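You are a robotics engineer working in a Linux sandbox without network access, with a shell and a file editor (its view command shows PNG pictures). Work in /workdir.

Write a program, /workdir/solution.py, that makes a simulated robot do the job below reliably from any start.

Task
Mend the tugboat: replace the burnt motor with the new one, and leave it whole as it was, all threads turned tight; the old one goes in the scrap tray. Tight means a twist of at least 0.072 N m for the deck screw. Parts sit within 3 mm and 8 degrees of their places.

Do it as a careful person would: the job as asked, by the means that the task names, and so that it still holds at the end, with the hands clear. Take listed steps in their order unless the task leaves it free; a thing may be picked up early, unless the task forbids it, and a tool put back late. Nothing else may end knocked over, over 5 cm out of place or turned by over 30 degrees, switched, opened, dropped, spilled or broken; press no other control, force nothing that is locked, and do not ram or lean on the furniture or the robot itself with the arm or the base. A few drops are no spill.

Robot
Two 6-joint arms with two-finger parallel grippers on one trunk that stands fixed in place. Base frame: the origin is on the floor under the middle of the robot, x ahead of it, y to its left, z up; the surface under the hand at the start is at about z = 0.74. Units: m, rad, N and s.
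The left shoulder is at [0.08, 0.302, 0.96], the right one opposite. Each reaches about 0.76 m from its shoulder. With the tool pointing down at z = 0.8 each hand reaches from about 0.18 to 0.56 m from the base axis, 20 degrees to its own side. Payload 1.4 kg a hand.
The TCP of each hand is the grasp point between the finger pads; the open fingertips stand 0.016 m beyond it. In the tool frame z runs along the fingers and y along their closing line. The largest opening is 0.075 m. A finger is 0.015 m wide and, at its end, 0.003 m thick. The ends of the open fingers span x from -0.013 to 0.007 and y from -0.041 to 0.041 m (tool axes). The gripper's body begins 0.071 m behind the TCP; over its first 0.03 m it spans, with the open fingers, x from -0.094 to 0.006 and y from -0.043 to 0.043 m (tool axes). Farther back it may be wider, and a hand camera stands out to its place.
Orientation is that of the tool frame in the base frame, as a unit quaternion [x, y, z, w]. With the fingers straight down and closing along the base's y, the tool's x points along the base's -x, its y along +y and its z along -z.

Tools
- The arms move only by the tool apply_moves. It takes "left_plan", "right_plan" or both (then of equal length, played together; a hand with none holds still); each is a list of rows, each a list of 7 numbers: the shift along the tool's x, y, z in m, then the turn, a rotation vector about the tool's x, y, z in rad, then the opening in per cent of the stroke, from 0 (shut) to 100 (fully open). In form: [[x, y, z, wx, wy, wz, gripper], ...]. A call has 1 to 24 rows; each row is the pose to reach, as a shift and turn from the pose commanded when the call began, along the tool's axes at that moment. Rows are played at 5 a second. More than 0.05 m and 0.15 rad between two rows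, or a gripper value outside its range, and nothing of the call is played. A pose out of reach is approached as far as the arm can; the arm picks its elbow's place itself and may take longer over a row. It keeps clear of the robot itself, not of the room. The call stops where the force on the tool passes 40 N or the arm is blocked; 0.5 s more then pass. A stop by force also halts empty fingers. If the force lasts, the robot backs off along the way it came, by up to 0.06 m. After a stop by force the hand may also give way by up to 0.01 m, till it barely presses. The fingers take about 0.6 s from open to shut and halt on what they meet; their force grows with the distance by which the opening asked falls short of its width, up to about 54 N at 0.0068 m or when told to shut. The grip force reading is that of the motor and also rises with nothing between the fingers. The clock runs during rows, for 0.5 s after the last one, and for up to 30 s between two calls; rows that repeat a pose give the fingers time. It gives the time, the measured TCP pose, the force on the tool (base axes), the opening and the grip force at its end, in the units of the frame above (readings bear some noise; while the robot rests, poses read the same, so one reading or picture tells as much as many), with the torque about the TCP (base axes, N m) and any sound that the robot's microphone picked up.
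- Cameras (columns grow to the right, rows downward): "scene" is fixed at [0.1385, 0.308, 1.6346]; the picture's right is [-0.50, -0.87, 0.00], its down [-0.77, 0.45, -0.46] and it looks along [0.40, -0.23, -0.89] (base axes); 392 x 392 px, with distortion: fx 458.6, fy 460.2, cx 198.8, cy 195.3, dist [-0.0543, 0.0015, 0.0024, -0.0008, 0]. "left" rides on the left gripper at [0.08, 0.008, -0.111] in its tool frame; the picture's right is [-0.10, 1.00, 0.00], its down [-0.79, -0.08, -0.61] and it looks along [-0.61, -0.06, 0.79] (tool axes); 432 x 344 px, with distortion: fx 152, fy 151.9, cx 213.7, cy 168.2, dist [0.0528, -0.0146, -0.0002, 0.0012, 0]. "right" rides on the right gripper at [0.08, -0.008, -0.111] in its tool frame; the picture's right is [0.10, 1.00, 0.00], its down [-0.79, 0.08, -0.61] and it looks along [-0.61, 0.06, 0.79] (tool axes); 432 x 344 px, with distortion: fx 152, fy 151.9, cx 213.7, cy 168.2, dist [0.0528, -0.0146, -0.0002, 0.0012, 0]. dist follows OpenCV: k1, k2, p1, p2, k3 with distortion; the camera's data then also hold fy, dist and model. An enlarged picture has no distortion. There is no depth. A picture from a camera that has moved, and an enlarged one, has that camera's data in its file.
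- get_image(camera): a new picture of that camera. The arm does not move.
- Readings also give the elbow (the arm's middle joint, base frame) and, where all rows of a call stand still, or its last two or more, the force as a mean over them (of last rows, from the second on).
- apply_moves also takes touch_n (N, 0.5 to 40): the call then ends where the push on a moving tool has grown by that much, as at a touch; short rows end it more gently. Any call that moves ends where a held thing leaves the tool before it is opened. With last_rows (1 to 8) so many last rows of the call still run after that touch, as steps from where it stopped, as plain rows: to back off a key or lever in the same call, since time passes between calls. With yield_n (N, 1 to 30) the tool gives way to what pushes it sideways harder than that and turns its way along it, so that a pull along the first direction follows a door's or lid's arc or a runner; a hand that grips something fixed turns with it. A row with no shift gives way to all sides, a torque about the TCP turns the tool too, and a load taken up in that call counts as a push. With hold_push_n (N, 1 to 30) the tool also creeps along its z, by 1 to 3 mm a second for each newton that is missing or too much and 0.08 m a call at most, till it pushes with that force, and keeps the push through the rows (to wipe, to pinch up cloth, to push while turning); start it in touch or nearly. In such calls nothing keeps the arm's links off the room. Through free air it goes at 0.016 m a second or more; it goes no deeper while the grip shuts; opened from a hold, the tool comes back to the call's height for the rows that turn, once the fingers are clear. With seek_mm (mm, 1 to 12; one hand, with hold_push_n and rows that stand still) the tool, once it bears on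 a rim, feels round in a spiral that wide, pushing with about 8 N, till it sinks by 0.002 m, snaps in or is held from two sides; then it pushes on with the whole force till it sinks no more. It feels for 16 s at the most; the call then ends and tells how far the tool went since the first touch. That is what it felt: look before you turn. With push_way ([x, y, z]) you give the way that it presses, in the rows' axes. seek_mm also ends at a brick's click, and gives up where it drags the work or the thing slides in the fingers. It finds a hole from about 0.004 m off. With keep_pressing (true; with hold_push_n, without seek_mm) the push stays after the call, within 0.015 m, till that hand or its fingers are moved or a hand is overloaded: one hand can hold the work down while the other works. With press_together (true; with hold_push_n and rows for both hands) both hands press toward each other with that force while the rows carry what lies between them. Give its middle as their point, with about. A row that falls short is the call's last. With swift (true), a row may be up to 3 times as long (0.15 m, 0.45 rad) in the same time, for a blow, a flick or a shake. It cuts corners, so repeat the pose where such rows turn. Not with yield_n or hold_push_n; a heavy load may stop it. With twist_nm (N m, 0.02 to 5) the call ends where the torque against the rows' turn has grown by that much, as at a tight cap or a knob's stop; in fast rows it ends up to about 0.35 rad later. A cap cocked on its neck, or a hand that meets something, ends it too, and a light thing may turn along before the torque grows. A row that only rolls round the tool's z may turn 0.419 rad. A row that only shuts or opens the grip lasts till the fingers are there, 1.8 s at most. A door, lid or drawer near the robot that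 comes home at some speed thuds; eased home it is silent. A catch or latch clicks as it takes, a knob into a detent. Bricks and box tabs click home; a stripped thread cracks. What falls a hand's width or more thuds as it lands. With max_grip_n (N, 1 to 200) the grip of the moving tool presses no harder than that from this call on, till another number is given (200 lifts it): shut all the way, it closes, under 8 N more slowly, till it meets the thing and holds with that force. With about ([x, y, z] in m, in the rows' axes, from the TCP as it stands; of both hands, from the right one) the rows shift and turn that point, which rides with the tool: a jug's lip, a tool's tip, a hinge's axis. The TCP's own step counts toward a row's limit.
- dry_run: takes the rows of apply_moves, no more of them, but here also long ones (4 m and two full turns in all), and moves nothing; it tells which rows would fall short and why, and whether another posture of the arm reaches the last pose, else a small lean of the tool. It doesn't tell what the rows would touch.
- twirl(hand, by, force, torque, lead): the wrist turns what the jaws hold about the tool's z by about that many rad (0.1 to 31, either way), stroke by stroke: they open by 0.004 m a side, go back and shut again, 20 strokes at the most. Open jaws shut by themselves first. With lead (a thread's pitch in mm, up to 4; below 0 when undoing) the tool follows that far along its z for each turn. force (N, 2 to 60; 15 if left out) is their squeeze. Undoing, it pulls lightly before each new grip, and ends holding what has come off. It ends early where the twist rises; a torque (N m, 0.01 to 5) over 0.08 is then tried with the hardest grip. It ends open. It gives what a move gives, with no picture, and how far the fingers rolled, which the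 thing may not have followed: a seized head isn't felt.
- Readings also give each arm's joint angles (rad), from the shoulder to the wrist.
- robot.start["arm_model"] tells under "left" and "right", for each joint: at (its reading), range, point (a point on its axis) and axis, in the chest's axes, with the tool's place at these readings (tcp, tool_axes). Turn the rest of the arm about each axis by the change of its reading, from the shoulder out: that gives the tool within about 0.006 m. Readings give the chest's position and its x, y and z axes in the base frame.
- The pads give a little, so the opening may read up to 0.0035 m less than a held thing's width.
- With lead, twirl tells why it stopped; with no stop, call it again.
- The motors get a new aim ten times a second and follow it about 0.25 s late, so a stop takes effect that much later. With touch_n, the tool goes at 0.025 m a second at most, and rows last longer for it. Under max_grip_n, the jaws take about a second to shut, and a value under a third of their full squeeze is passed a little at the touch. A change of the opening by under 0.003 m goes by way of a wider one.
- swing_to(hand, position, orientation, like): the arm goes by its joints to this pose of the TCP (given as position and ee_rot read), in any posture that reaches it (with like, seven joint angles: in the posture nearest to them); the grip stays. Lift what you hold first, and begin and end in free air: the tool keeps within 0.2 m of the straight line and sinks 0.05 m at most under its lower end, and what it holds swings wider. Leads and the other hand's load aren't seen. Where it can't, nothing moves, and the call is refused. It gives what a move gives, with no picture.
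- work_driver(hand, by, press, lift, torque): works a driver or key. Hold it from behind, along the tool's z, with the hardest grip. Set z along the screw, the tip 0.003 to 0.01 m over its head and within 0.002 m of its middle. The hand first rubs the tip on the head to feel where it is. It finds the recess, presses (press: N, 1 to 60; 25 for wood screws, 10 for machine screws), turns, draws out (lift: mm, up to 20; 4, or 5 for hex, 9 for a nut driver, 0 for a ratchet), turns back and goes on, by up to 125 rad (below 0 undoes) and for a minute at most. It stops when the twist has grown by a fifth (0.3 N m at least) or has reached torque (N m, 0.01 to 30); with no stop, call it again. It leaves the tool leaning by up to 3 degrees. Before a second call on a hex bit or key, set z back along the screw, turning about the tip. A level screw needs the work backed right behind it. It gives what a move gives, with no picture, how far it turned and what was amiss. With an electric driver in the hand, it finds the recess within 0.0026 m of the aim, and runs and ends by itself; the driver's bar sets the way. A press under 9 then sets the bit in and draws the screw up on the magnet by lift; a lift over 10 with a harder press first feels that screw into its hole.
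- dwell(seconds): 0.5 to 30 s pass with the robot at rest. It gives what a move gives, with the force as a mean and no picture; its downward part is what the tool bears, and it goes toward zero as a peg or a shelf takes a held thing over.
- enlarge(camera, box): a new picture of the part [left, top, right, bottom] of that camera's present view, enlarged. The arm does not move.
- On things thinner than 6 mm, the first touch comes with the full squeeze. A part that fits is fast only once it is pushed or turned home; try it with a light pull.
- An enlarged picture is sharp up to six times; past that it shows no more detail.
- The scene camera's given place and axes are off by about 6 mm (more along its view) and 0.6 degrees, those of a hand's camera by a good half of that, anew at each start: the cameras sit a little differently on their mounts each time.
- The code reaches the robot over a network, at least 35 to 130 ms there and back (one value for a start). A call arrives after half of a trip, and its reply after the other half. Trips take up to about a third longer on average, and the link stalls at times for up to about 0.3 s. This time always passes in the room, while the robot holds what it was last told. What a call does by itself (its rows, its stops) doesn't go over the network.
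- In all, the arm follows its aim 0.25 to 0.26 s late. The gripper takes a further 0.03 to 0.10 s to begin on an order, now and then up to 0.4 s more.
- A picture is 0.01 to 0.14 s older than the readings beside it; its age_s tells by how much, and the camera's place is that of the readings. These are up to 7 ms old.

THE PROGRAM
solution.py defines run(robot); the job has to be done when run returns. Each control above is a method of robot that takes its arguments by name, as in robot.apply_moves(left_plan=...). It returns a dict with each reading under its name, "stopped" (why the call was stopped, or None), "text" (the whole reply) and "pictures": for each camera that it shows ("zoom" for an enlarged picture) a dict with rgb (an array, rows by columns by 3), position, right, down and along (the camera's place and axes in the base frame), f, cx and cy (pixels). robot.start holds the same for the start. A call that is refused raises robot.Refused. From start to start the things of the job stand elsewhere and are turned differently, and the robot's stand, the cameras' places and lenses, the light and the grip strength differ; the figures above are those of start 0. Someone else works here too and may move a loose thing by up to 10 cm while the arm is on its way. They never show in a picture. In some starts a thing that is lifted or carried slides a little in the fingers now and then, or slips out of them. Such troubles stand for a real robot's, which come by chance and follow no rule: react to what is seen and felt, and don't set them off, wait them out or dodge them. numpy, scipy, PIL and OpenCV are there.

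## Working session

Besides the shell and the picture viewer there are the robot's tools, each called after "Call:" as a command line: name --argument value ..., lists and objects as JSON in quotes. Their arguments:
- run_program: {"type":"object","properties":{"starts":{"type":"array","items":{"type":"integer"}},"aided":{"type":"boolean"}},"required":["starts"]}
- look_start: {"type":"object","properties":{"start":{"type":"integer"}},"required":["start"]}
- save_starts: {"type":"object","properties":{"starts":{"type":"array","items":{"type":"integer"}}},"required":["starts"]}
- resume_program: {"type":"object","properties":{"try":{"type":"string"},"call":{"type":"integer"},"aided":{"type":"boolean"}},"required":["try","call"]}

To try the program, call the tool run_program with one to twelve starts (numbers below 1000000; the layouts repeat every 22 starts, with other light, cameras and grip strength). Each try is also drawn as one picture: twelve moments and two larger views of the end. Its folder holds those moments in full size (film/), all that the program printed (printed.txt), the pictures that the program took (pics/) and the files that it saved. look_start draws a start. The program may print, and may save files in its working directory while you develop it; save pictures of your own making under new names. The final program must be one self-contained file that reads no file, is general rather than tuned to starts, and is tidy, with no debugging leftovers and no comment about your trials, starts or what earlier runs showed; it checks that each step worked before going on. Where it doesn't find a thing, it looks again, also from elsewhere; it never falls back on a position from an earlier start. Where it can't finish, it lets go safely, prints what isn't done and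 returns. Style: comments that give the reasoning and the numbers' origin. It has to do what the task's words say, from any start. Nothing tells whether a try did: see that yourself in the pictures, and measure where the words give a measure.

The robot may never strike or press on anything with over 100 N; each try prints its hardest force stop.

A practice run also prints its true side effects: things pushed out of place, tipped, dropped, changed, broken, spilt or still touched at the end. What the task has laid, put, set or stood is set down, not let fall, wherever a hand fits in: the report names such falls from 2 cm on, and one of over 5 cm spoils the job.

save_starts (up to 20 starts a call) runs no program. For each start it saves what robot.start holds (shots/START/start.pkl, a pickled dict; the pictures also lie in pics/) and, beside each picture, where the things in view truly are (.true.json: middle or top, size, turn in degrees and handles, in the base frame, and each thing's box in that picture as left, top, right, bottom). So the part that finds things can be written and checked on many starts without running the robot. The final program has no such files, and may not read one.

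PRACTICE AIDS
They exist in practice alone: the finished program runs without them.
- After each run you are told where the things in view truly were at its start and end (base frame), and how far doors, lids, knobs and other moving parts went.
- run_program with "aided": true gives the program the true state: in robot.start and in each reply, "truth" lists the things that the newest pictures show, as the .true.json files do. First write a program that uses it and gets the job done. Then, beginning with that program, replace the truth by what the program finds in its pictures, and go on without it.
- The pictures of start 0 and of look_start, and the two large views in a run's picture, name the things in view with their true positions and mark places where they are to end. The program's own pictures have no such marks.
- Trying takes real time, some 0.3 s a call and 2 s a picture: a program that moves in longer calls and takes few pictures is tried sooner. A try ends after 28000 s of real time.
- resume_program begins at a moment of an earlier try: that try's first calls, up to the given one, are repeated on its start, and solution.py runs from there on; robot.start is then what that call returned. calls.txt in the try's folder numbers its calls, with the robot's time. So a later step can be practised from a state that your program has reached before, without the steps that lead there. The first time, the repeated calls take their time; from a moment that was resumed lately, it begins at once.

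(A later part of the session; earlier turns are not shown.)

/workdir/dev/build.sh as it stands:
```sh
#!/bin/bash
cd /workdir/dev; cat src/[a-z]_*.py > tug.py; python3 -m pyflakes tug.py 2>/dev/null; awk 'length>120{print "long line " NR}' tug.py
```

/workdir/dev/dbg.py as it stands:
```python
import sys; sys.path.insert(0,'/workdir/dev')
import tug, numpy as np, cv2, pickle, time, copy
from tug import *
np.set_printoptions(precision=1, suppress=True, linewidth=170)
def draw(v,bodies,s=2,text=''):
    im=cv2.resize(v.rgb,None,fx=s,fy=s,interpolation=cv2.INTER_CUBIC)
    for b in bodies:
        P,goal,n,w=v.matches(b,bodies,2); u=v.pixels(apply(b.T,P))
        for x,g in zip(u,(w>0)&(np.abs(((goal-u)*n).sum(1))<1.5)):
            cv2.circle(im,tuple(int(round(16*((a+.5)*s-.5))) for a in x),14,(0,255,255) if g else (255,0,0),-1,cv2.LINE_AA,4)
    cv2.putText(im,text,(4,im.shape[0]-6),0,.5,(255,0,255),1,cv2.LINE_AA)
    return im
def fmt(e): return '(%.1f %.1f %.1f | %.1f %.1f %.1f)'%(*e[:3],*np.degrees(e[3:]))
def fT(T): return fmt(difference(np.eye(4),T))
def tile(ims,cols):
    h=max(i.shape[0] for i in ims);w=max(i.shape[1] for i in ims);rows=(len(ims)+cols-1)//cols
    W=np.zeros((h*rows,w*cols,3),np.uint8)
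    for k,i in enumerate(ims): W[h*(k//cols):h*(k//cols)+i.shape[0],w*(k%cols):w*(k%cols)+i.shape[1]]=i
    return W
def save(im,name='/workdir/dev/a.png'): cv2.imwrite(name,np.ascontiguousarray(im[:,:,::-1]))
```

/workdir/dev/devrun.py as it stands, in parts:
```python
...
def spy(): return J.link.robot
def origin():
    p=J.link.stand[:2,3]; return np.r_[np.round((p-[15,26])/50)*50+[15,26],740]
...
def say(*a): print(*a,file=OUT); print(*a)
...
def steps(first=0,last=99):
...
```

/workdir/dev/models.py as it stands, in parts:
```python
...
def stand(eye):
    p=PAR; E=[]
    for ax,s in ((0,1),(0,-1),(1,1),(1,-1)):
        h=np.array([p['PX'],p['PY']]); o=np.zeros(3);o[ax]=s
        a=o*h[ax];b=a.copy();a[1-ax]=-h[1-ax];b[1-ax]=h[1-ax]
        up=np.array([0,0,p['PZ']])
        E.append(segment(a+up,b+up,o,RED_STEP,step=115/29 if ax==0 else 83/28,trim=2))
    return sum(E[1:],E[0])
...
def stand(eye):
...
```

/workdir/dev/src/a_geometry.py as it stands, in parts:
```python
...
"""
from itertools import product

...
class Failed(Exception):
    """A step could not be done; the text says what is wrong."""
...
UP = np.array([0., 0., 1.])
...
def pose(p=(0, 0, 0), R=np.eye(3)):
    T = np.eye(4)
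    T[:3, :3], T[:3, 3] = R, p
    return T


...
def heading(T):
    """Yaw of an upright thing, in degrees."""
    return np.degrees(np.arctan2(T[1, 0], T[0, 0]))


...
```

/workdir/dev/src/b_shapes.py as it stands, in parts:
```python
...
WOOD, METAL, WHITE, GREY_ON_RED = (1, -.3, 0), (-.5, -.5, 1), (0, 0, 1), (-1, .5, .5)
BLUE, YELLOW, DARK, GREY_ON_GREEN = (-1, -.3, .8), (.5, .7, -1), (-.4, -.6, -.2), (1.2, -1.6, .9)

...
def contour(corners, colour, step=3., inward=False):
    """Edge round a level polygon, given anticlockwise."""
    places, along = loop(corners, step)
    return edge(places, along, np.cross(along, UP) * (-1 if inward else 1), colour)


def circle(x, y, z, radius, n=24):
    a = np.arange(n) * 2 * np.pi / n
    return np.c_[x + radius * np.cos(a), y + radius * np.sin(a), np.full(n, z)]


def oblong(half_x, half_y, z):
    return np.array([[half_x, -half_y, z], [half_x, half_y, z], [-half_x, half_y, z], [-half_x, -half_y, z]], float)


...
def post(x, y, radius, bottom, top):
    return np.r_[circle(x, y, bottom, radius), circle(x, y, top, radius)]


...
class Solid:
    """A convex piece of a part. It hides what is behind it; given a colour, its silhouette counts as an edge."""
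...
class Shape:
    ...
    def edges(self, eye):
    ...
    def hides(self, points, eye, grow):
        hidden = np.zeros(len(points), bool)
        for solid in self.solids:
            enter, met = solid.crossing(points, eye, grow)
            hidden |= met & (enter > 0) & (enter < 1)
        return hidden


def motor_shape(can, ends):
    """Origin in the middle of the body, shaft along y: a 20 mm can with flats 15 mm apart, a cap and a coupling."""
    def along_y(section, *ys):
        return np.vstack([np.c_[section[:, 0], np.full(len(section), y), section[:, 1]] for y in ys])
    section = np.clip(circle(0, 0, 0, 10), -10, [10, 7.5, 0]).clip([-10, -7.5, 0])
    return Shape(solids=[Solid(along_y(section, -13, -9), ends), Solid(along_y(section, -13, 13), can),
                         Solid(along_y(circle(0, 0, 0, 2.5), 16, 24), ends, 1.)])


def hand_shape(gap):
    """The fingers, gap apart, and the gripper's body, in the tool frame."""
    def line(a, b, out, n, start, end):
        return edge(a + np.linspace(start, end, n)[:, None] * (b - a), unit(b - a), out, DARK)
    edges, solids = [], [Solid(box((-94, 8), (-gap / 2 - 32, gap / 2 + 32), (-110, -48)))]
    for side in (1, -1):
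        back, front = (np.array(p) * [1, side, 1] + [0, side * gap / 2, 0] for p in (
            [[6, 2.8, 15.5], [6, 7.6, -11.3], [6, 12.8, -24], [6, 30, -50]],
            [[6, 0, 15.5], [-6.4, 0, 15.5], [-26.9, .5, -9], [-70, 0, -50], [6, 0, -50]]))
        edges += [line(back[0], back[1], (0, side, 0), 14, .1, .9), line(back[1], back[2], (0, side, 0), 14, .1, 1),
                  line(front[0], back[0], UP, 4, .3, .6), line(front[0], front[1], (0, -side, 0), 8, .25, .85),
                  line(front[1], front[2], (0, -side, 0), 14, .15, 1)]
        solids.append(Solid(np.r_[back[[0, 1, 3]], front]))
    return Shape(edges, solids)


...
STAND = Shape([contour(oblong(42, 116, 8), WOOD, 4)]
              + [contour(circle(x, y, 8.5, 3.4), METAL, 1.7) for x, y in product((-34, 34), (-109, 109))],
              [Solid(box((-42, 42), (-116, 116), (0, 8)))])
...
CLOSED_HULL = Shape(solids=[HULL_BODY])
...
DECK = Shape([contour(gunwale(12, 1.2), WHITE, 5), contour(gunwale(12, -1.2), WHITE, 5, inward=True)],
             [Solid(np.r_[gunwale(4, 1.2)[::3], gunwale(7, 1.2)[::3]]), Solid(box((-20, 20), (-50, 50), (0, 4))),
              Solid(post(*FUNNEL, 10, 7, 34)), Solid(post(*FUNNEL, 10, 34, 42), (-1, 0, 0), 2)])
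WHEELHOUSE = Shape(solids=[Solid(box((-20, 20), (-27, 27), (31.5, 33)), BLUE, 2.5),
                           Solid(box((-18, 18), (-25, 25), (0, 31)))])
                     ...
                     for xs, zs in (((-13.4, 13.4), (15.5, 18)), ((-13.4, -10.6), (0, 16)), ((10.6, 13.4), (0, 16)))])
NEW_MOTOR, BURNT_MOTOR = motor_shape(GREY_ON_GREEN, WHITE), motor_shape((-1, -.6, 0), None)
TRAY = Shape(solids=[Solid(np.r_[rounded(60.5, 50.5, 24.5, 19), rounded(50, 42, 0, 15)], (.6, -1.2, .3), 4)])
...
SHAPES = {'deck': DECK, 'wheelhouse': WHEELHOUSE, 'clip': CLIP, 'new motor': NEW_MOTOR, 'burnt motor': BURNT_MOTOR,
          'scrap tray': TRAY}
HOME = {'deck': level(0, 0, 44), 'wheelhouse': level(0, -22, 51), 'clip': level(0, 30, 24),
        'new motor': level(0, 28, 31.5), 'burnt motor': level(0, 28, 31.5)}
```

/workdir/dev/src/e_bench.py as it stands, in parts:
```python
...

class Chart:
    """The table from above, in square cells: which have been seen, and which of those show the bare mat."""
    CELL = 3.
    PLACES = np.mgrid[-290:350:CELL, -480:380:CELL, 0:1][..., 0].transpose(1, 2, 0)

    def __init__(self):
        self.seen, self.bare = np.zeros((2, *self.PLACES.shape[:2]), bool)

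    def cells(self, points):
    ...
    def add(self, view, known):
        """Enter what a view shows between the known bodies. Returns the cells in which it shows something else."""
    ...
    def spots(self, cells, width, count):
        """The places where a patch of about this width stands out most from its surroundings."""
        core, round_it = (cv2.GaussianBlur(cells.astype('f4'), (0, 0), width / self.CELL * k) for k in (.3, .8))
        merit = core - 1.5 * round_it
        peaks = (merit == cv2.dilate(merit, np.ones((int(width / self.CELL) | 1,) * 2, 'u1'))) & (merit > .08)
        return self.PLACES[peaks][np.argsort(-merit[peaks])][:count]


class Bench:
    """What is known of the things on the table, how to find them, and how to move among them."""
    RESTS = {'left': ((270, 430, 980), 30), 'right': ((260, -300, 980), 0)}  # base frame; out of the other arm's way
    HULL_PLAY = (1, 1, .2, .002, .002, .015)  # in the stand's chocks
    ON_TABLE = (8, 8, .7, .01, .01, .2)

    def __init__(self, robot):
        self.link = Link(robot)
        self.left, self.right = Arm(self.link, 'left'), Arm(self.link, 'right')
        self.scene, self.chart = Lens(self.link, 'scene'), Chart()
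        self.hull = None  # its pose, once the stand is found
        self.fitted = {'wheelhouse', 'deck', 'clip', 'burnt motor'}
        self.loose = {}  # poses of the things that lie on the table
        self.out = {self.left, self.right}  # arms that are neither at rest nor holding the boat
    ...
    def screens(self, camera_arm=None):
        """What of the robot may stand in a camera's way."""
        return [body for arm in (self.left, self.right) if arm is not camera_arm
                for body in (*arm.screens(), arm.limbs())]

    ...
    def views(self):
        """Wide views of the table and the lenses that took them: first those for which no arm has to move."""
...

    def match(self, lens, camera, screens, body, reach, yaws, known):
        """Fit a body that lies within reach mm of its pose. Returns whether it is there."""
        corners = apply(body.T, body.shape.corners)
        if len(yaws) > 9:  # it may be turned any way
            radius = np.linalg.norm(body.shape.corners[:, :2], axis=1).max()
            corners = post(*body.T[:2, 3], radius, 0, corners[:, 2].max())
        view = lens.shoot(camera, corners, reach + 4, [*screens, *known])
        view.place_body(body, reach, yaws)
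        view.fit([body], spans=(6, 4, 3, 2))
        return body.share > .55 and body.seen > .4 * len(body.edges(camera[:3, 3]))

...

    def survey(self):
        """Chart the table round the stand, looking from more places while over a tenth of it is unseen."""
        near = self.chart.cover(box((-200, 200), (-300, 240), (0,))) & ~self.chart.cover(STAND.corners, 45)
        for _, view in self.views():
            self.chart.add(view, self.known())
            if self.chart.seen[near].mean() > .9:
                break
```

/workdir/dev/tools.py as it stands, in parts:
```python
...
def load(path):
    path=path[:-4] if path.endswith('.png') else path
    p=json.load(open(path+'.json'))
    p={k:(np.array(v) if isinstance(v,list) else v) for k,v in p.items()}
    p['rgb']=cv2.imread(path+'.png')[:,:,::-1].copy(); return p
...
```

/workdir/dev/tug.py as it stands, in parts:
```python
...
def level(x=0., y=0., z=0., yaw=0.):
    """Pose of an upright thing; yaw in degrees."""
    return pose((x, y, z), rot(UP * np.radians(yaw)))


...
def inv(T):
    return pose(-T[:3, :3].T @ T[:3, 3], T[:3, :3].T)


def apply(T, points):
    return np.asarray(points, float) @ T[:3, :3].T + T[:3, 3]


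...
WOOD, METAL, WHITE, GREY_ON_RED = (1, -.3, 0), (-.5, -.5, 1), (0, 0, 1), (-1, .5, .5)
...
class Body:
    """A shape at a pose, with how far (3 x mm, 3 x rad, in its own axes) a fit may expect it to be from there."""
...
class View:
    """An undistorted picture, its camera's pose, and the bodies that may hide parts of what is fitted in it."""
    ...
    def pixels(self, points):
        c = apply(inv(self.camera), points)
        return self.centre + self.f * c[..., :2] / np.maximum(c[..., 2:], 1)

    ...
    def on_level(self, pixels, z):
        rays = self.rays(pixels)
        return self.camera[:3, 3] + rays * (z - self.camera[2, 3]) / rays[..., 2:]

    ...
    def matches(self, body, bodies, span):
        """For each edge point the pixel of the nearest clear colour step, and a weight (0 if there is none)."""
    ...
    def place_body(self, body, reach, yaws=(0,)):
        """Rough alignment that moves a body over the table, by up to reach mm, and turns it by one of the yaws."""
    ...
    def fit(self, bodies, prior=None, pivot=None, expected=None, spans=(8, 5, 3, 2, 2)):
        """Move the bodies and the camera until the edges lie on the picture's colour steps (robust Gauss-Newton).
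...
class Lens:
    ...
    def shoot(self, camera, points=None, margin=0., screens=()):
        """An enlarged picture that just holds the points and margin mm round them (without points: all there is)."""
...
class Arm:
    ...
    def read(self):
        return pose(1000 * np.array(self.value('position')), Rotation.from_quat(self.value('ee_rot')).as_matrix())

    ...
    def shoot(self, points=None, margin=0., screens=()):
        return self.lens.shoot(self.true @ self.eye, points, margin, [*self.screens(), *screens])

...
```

View /workdir/dev/a.png

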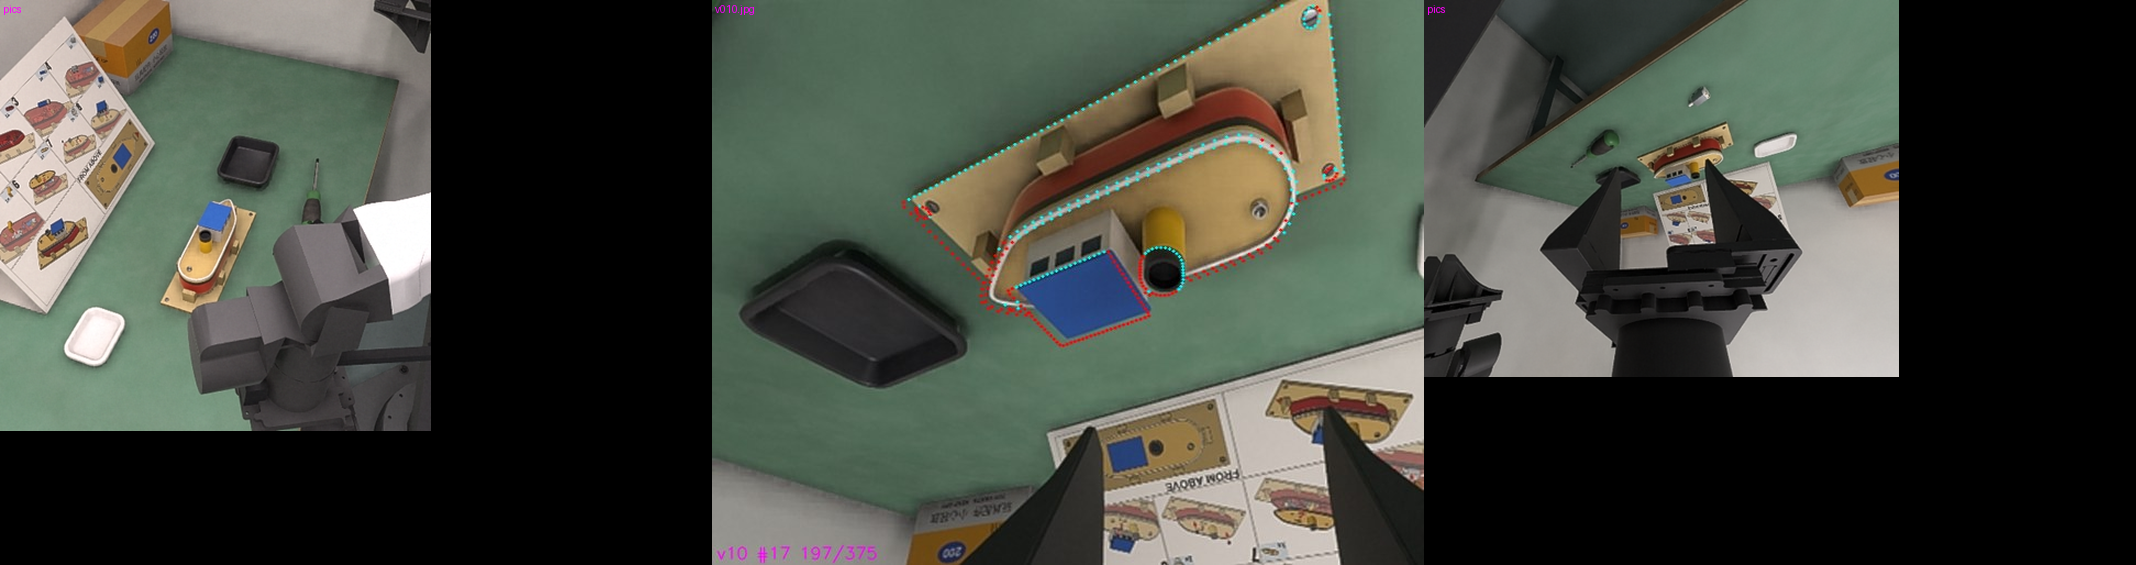

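```bash
cd /workdir/dev; cat > t.py <<'E'
from dbg import *
import glob
def along_y(section,*ys): return np.vstack([np.c_[section[:,0],np.full(len(section),y),section[:,1]] for y in ys])
def shape(p,col=(1.2,-1.3,.7)):
    c0,c1,e,hw,k0,k1,kr,R,zt=p
    section=np.clip(circle(0,0,0,R,36),-R,[R,zt,0]).clip([-R,-zt,0])
    flat=contour(oblong(hw,(e-c1)/2,zt)+[0,(e+c1)/2,0],col,1.5); flat=flat[flat[:,1]>c1+.3]
    return Shape([flat],[Solid(along_y(section,c0,c1),WHITE),Solid(along_y(section,c0,e)),Solid(along_y(circle(0,0,0,kr),k0,k1),WHITE,1.)])
V=[]
for f in sorted(glob.glob('/workdir/runs/036_start*/[ms]*.pkl')):
    if 'snap' in f: continue
    rgb,F,c,cam,T,_=pickle.load(open(f,'rb')); V.append((View(dict(rgb=rgb,f=F,cx=c[0],cy=c[1]),cam),T,f))
p=np.array([-13,-9,13,6.6,16,24,2.5,10,7.5]); names='c0 c1 e hw k0 k1 kr R zt'.split()
def fitall(p):
    sh=shape(p); B=[]
    for v,T,f in V:
        b=Body(sh,T@level(0,.7,0),(8,8,2,.02,.02,.2)); v.place_body(b,4,range(-8,9,8)); v.fit([b],spans=(6,4,3,2)); B.append(b)
    return B
def cost(p,B):
    sh=shape(p); tot=[]
    for (v,T,f),b in zip(V,B):
        if 's.pkl' in f: continue
        b2=Body(sh,b.T); P,goal,n,w=v.matches(b2,[b2],5); e=((goal-v.pixels(apply(b.T,P)))*n).sum(1); tot.append((w*np.exp(-e**2/4)).mean())
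    return np.mean(tot)
for it in range(4):
    B=fitall(p); print(p.round(2).tolist(),np.mean([b.share for b in B]),cost(p,B))
    for k in range(8):
        ds=np.arange(-.8,.81,.2); p[k]+=ds[np.argmax([cost(p+d*np.eye(9)[k],B) for d in ds])]
B=fitall(p)
for (v,T,f),b in zip(V,B): print(f[-14:],b.matched,b.seen,fT(inv(T)@b.T))
save(tile([draw(v,[b],.75,f[-13:]) for (v,T,f),b in zip(V,B)],5))
E
python3 t.py
```

```text
[-13.0, -9.0, 13.0, 6.6, 16.0, 24.0, 2.5, 10.0, 7.5] 0.743201209370556 0.7031714171799701
[-13.0, -9.0, 12.2, 6.6, 15.6, 24.0, 2.5, 9.8, 7.5] 0.8135739977957337 0.7699090746597552
[-13.0, -9.0, 12.0, 6.6, 15.8, 24.0, 2.5, 9.8, 7.5] 0.8407191140665999 0.7824030839233879
[-13.0, -9.0, 12.0, 6.6, 15.6, 24.0, 2.5, 9.8, 7.5] 0.8418303821486568 0.7833758601988394
_start13/s.pkl 86 98 (-0.7 1.4 -0.2 | 0.2 -0.1 -0.0)
start15/m0.pkl 75 97 (-0.2 3.3 0.3 | 0.1 -0.5 0.3)
start15/m1.pkl 81 112 (-2.2 1.4 -1.3 | -0.9 -0.0 1.3)
start15/m2.pkl 88 106 (-0.2 2.0 -0.6 | -0.4 -0.1 0.5)
start15/m3.pkl 95 106 (1.1 2.2 -0.6 | -1.0 -0.0 0.3)
_start15/s.pkl 97 112 (0.9 2.1 0.0 | -0.2 -0.1 0.8)
start21/m0.pkl 100 106 (0.3 1.6 -0.8 | -0.6 0.3 -0.4)
start21/m1.pkl 98 112 (1.6 1.6 -0.2 | -1.2 -0.1 -0.9)
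start21/m2.pkl 87 97 (1.1 0.4 -1.0 | 0.1 -0.4 0.1)
start21/m3.pkl 88 97 (0.5 -0.1 -1.4 | 0.3 -0.0 0.1)
_start21/s.pkl 74 112 (-0.4 1.3 -0.0 | -0.3 0.3 -0.2)
_start6/m0.pkl 75 97 (-2.5 -0.3 -2.1 | -0.3 0.0 0.6)
_start6/m1.pkl 85 112 (-2.6 1.3 -0.7 | -0.8 0.2 0.7)
_start6/m2.pkl 90 108 (-1.6 2.0 -1.1 | -1.2 0.1 0.3)
_start6/m3.pkl 97 107 (0.2 2.3 -1.2 | -1.3 0.0 -0.3)
6_start6/s.pkl 103 112 (-0.1 1.4 0.1 | -0.2 0.0 -0.1)
_start7/m0.pkl 83 97 (1.1 0.5 -1.5 | 0.4 -0.2 -0.3)
_start7/m1.pkl 81 97 (0.2 0.4 -0.5 | 0.5 0.1 0.3)
_start7/m2.pkl 88 97 (-0.7 0.3 -1.6 | 0.4 0.1 -0.1)
_start7/m3.pkl 68 97 (-0.8 0.8 -1.7 | -0.3 -0.1 0.5)
6_start7/s.pkl 91 97 (-0.4 1.3 -0.0 | -0.1 -0.1 -0.2)
```

View /workdir/dev/a.png

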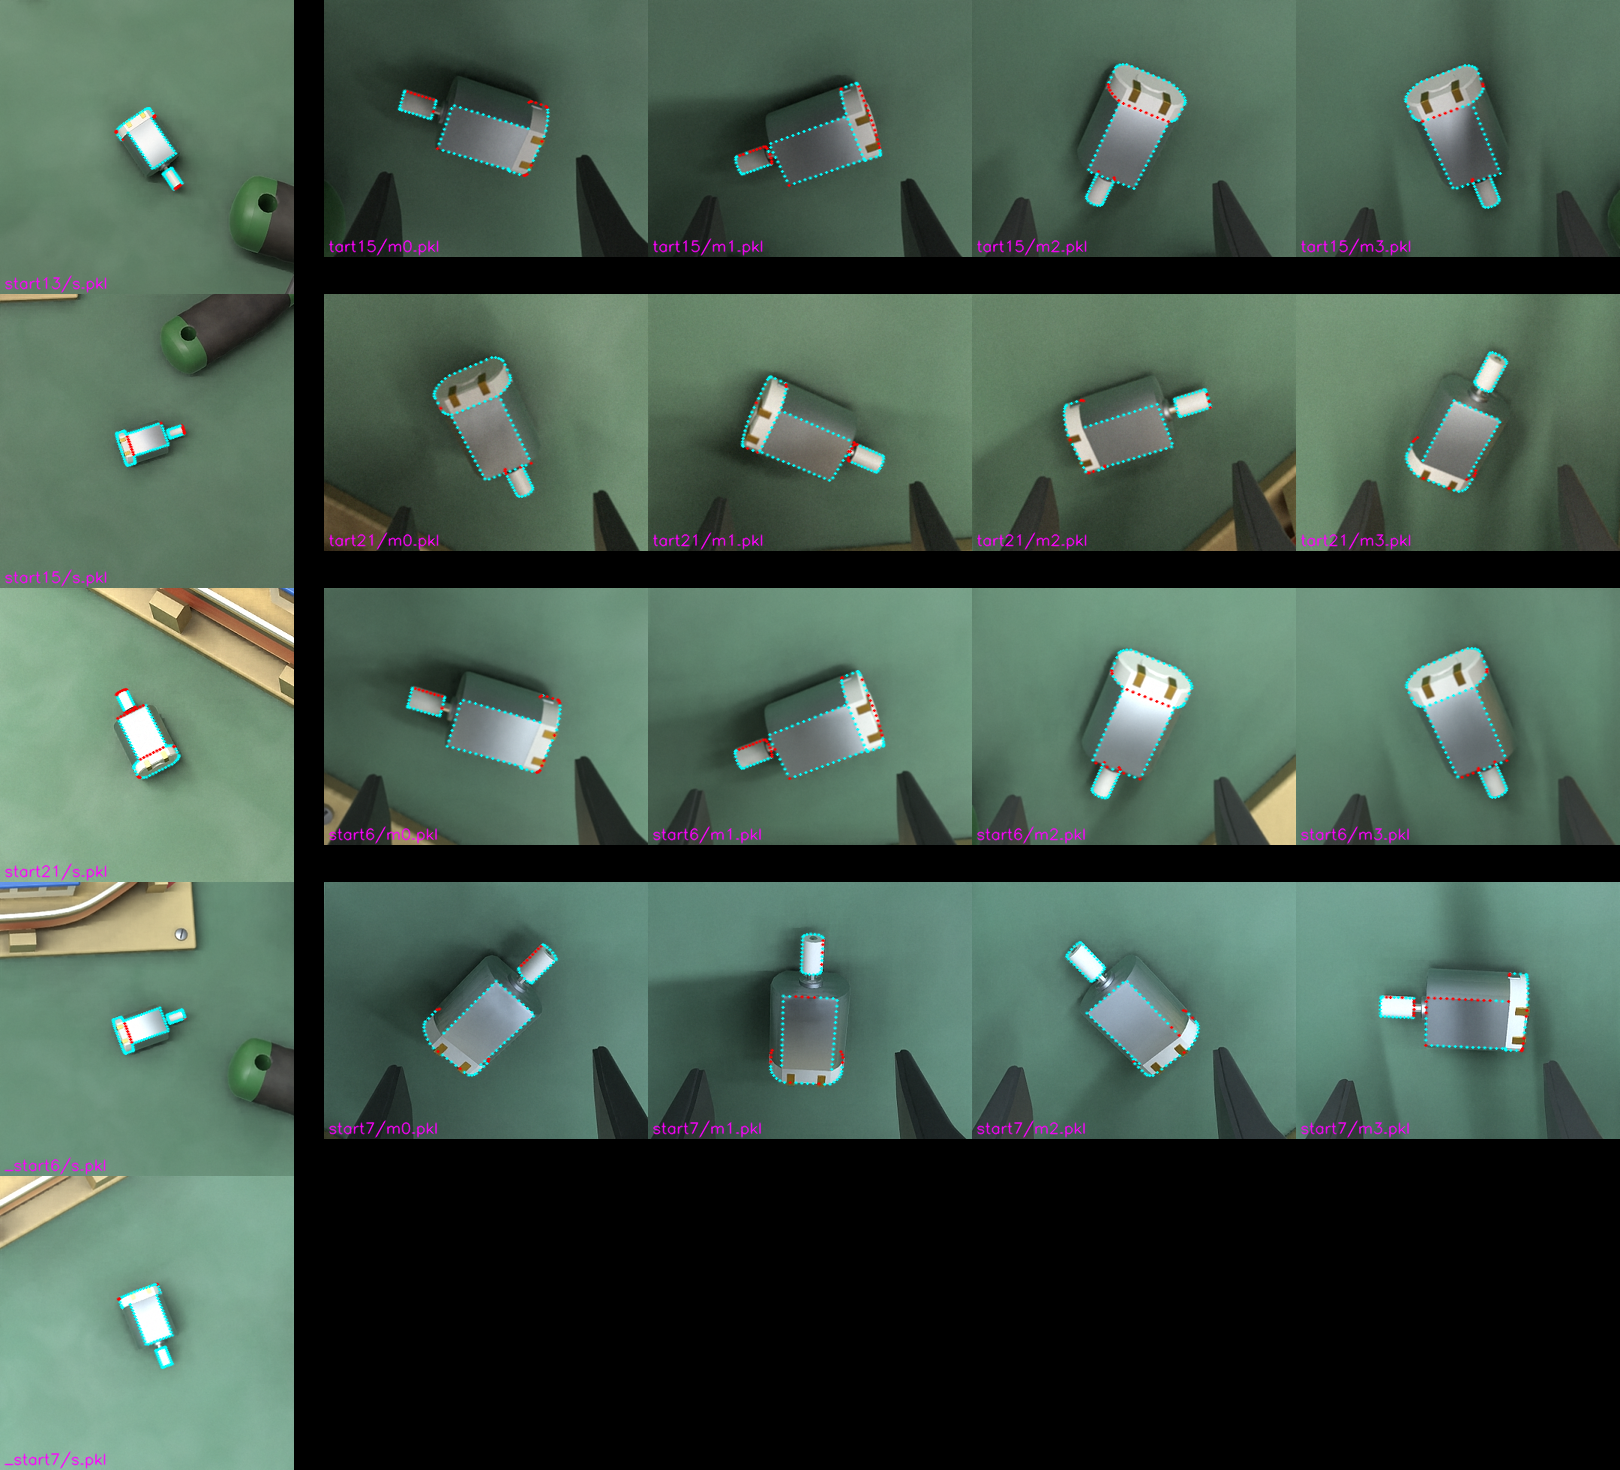

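```bash
cd /workdir; python3 - <<'E'
p='dev/src/b_shapes.py'; s=open(p).read()
a=s.index('def motor_shape'); b=s.index('def hand_shape')
s=s[:a]+'''def motor_shape(new):
    """Origin in the middle of the body, shaft along y: a 20 mm can with flats 15 mm apart, a cap and a coupling.

    The burnt motor is dark all over. The new one's round sides mirror the mat, so only its top and white ends count.
    """
    def along_y(section, *ys):
        return np.vstack([np.c_[section[:, 0], np.full(len(section), y), section[:, 1]] for y in ys])
    section = circle(0, 0, 0, 9.8, 36).clip([-10, -7.5, 0], [10, 7.5, 0])
    top, ends = contour(oblong(6.6, 10.5, 7.5) + (0, 2, 0), GREY_ON_GREEN, 1.5), WHITE if new else None
    return Shape([top[top[:, 1] > -8]] if new else [],
                 [Solid(along_y(section, -12.5, -8.5), ends), Solid(along_y(circle(0, 0, 0, 2.5), 16, 24.5), ends, 1.),
                  Solid(along_y(section, -12.5, 12.5), None if new else (-1, -.6, 0))])


'''+s[b:]
s=s.replace("(1.2, -1.6, .9)","(1.2, -1.3, .7)")
s=s.replace("NEW_MOTOR, BURNT_MOTOR = motor_shape(GREY_ON_GREEN, WHITE), motor_shape((-1, -.6, 0), None)","NEW_MOTOR, BURNT_MOTOR = motor_shape(True), motor_shape(False)")
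s=s.replace("'new motor': level(0, 28, 31.5), 'burnt motor': level(0, 28, 31.5)","'new motor': level(0, 28.5, 31.5), 'burnt motor': level(0, 28.5, 31.5)")
open(p,'w').write(s)
p='dev/src/e_bench.py'; s=open(p).read()
a=s.index('    def match('); b=s.index('    def survey')
s=s[:a]+'''    def match(self, lens, view, shape, T, reach, yaws, known, riders=()):
        """Fit a shape that lies within reach mm of T, in an enlarged part of a view. Returns its share and pose."""
        corners = apply(T, shape.corners)
        if len(yaws) > 9:  # it may be turned any way
            corners = post(*T[:2, 3], np.linalg.norm(shape.corners[:, :2], axis=1).max(), 0, corners[:, 2].max())
        view = lens.shoot(view.camera, corners, reach + 4, [*view.screens, *known])
        # Where a hand's own pose is in doubt, the thing may seem to float or to lean.
        doubt = max([1] + [.7 * arm.unsure for arm in (self.left, self.right) if arm.lens is lens])
        body = Body(shape, T, (8, 8, .5 + doubt, .01 + doubt / 300, .01 + doubt / 300, .2), riders)
        view.place_body(body, reach, yaws)
        view.fit([body], spans=(12, 8, 5, 3, 2) if doubt > 3 else (6, 4, 3, 2))
        return body.share * (body.seen > .4 * len(body.edges(view.camera[:3, 3]))), body.T

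    def search(self, shape, places, reach, riders=()):
        """The pose of a shape that stands near one of the places that a view suggests, or None if no view shows it."""
        for lens, view in self.views():
            known, best = self.known(), (0, None)
            for place in places(view):
                start = level(*place[:2], -shape.corners[:, 2].min())
                share, T = self.match(lens, view, shape, start, reach, range(0, 360, 8), known, riders)
                if share > best[0] and not any(body.hides(T[None, :3, 3] * [1, 1, 0] + 2 * UP, T[:3, 3] + 99 * UP, 0)[0]
                                               for body in known if body.shape is not TRAY):
                    best = share, T
                if best[0] > .75:
                    break
            if best[0] > self.LIKENESS:
                return best[1]
        return None

    def find(self, name):
        """Look for a loose thing among the unexplained patches of about its size."""
        shape, before = SHAPES[name], self.loose.pop(name, np.eye(4))
        width = np.sqrt(np.ptp(shape.corners[:, :2], axis=0).prod())

        def patches(view):
            return view.on_level(view.pixels(self.chart.spots(self.chart.add(view, self.known()), width, 5)), 10)
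        T = self.search(shape, patches, 8 + .35 * width)
        if T is None:
            raise Failed(f'the {name} is not to be seen standing on the table')
        turned = name in ('wheelhouse', 'clip') and abs(heading(inv(before) @ T)) > 90  # their ends look alike
        self.loose[name] = level(*T[:2, 3], -shape.corners[:, 2].min(), heading(T) + 180 * turned)

    def locate(self, arm, name, reach):
        """Measure a loose thing afresh with a hand's camera. Returns whether it is within reach mm of where it was."""
        T, view = self.loose[name], Viewpoint(arm.true @ arm.eye, arm.screens() + self.screens(arm))
        start = level(*T[:3, 3], heading(T))
        share, T = self.match(arm.lens, view, SHAPES[name], start, reach, range(-16, 17, 8), self.known([name]))
        if share > self.LIKENESS:
            self.loose[name] = level(*T[:3, 3], heading(T))
        return share > self.LIKENESS

    def find_stand(self):
        """Look for the boat under the largest blue patches, one of which is the roof of its wheelhouse."""
        def roofs(view):
            tint = view.smooth / (view.smooth.sum(2, keepdims=True) + 30)
            blue = (tint[..., 2] > tint[..., 1] + .06) & (tint[..., 2] > tint[..., 0] + .12)
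            _, _, sizes, middles = cv2.connectedComponentsWithStats(blue.astype('u1'))
            places = view.on_level(middles[1:][np.argsort(-sizes[1:, cv2.CC_STAT_AREA])[:8]], 84)
            return places[np.linalg.norm(places[:, :2], axis=1) < 300]
        riders = [(CLOSED_HULL, np.eye(4)), (DECK, HOME['deck']), (WHEELHOUSE, HOME['wheelhouse'])]
        T = self.search(STAND, roofs, 45, riders)
        if T is None:
            raise Failed('the boat is not to be seen')
        found = level(*T[:2, 3], 0, heading(T))
        self.link.stand, self.hull = self.link.stand @ found, np.eye(4)
        for arm in (self.left, self.right):
            arm.aim = inv(found) @ arm.aim

'''+s[b:]
s=s.replace("    ON_TABLE = (8, 8, .7, .01, .01, .2)\n","    LIKENESS = .58  # share of a thing's edges that have to show; look-alikes stay under a half\n")
s=s.replace('''class Chart:''','''Viewpoint = namedtuple('Viewpoint', 'camera screens')


class Chart:''',1)
open(p,'w').write(s)
p='dev/src/a_geometry.py'; s=open(p).read()
s=s.replace("from itertools import product","from collections import namedtuple\nfrom itertools import product")
open(p,'w').write(s)
E
dev/build.sh
cat > solution.py <<'E'
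import sys; sys.path.insert(0,'/workdir/dev')
import devrun as D
from dbg import *
def run(robot):
    J=D.start(robot); D.steps(0,0)
    tr=D.spy().truth; o=D.origin()
    D.say('stand',J.link.stand[:3,3]-o,heading(J.link.stand))
    for n,T in J.loose.items():
        t=tr.get(n,[None])[0]; c=apply(T,(0,4.2,0)) if 'motor' in n else T[:3,3]
        D.say(n,fT(T),t and (c-(1000*np.array(t['centre'])-o))[:2],t and (heading(T)-t['yaw']+90*('motor' in n)+180)%360-180)
E
```

```text
(no output)
```

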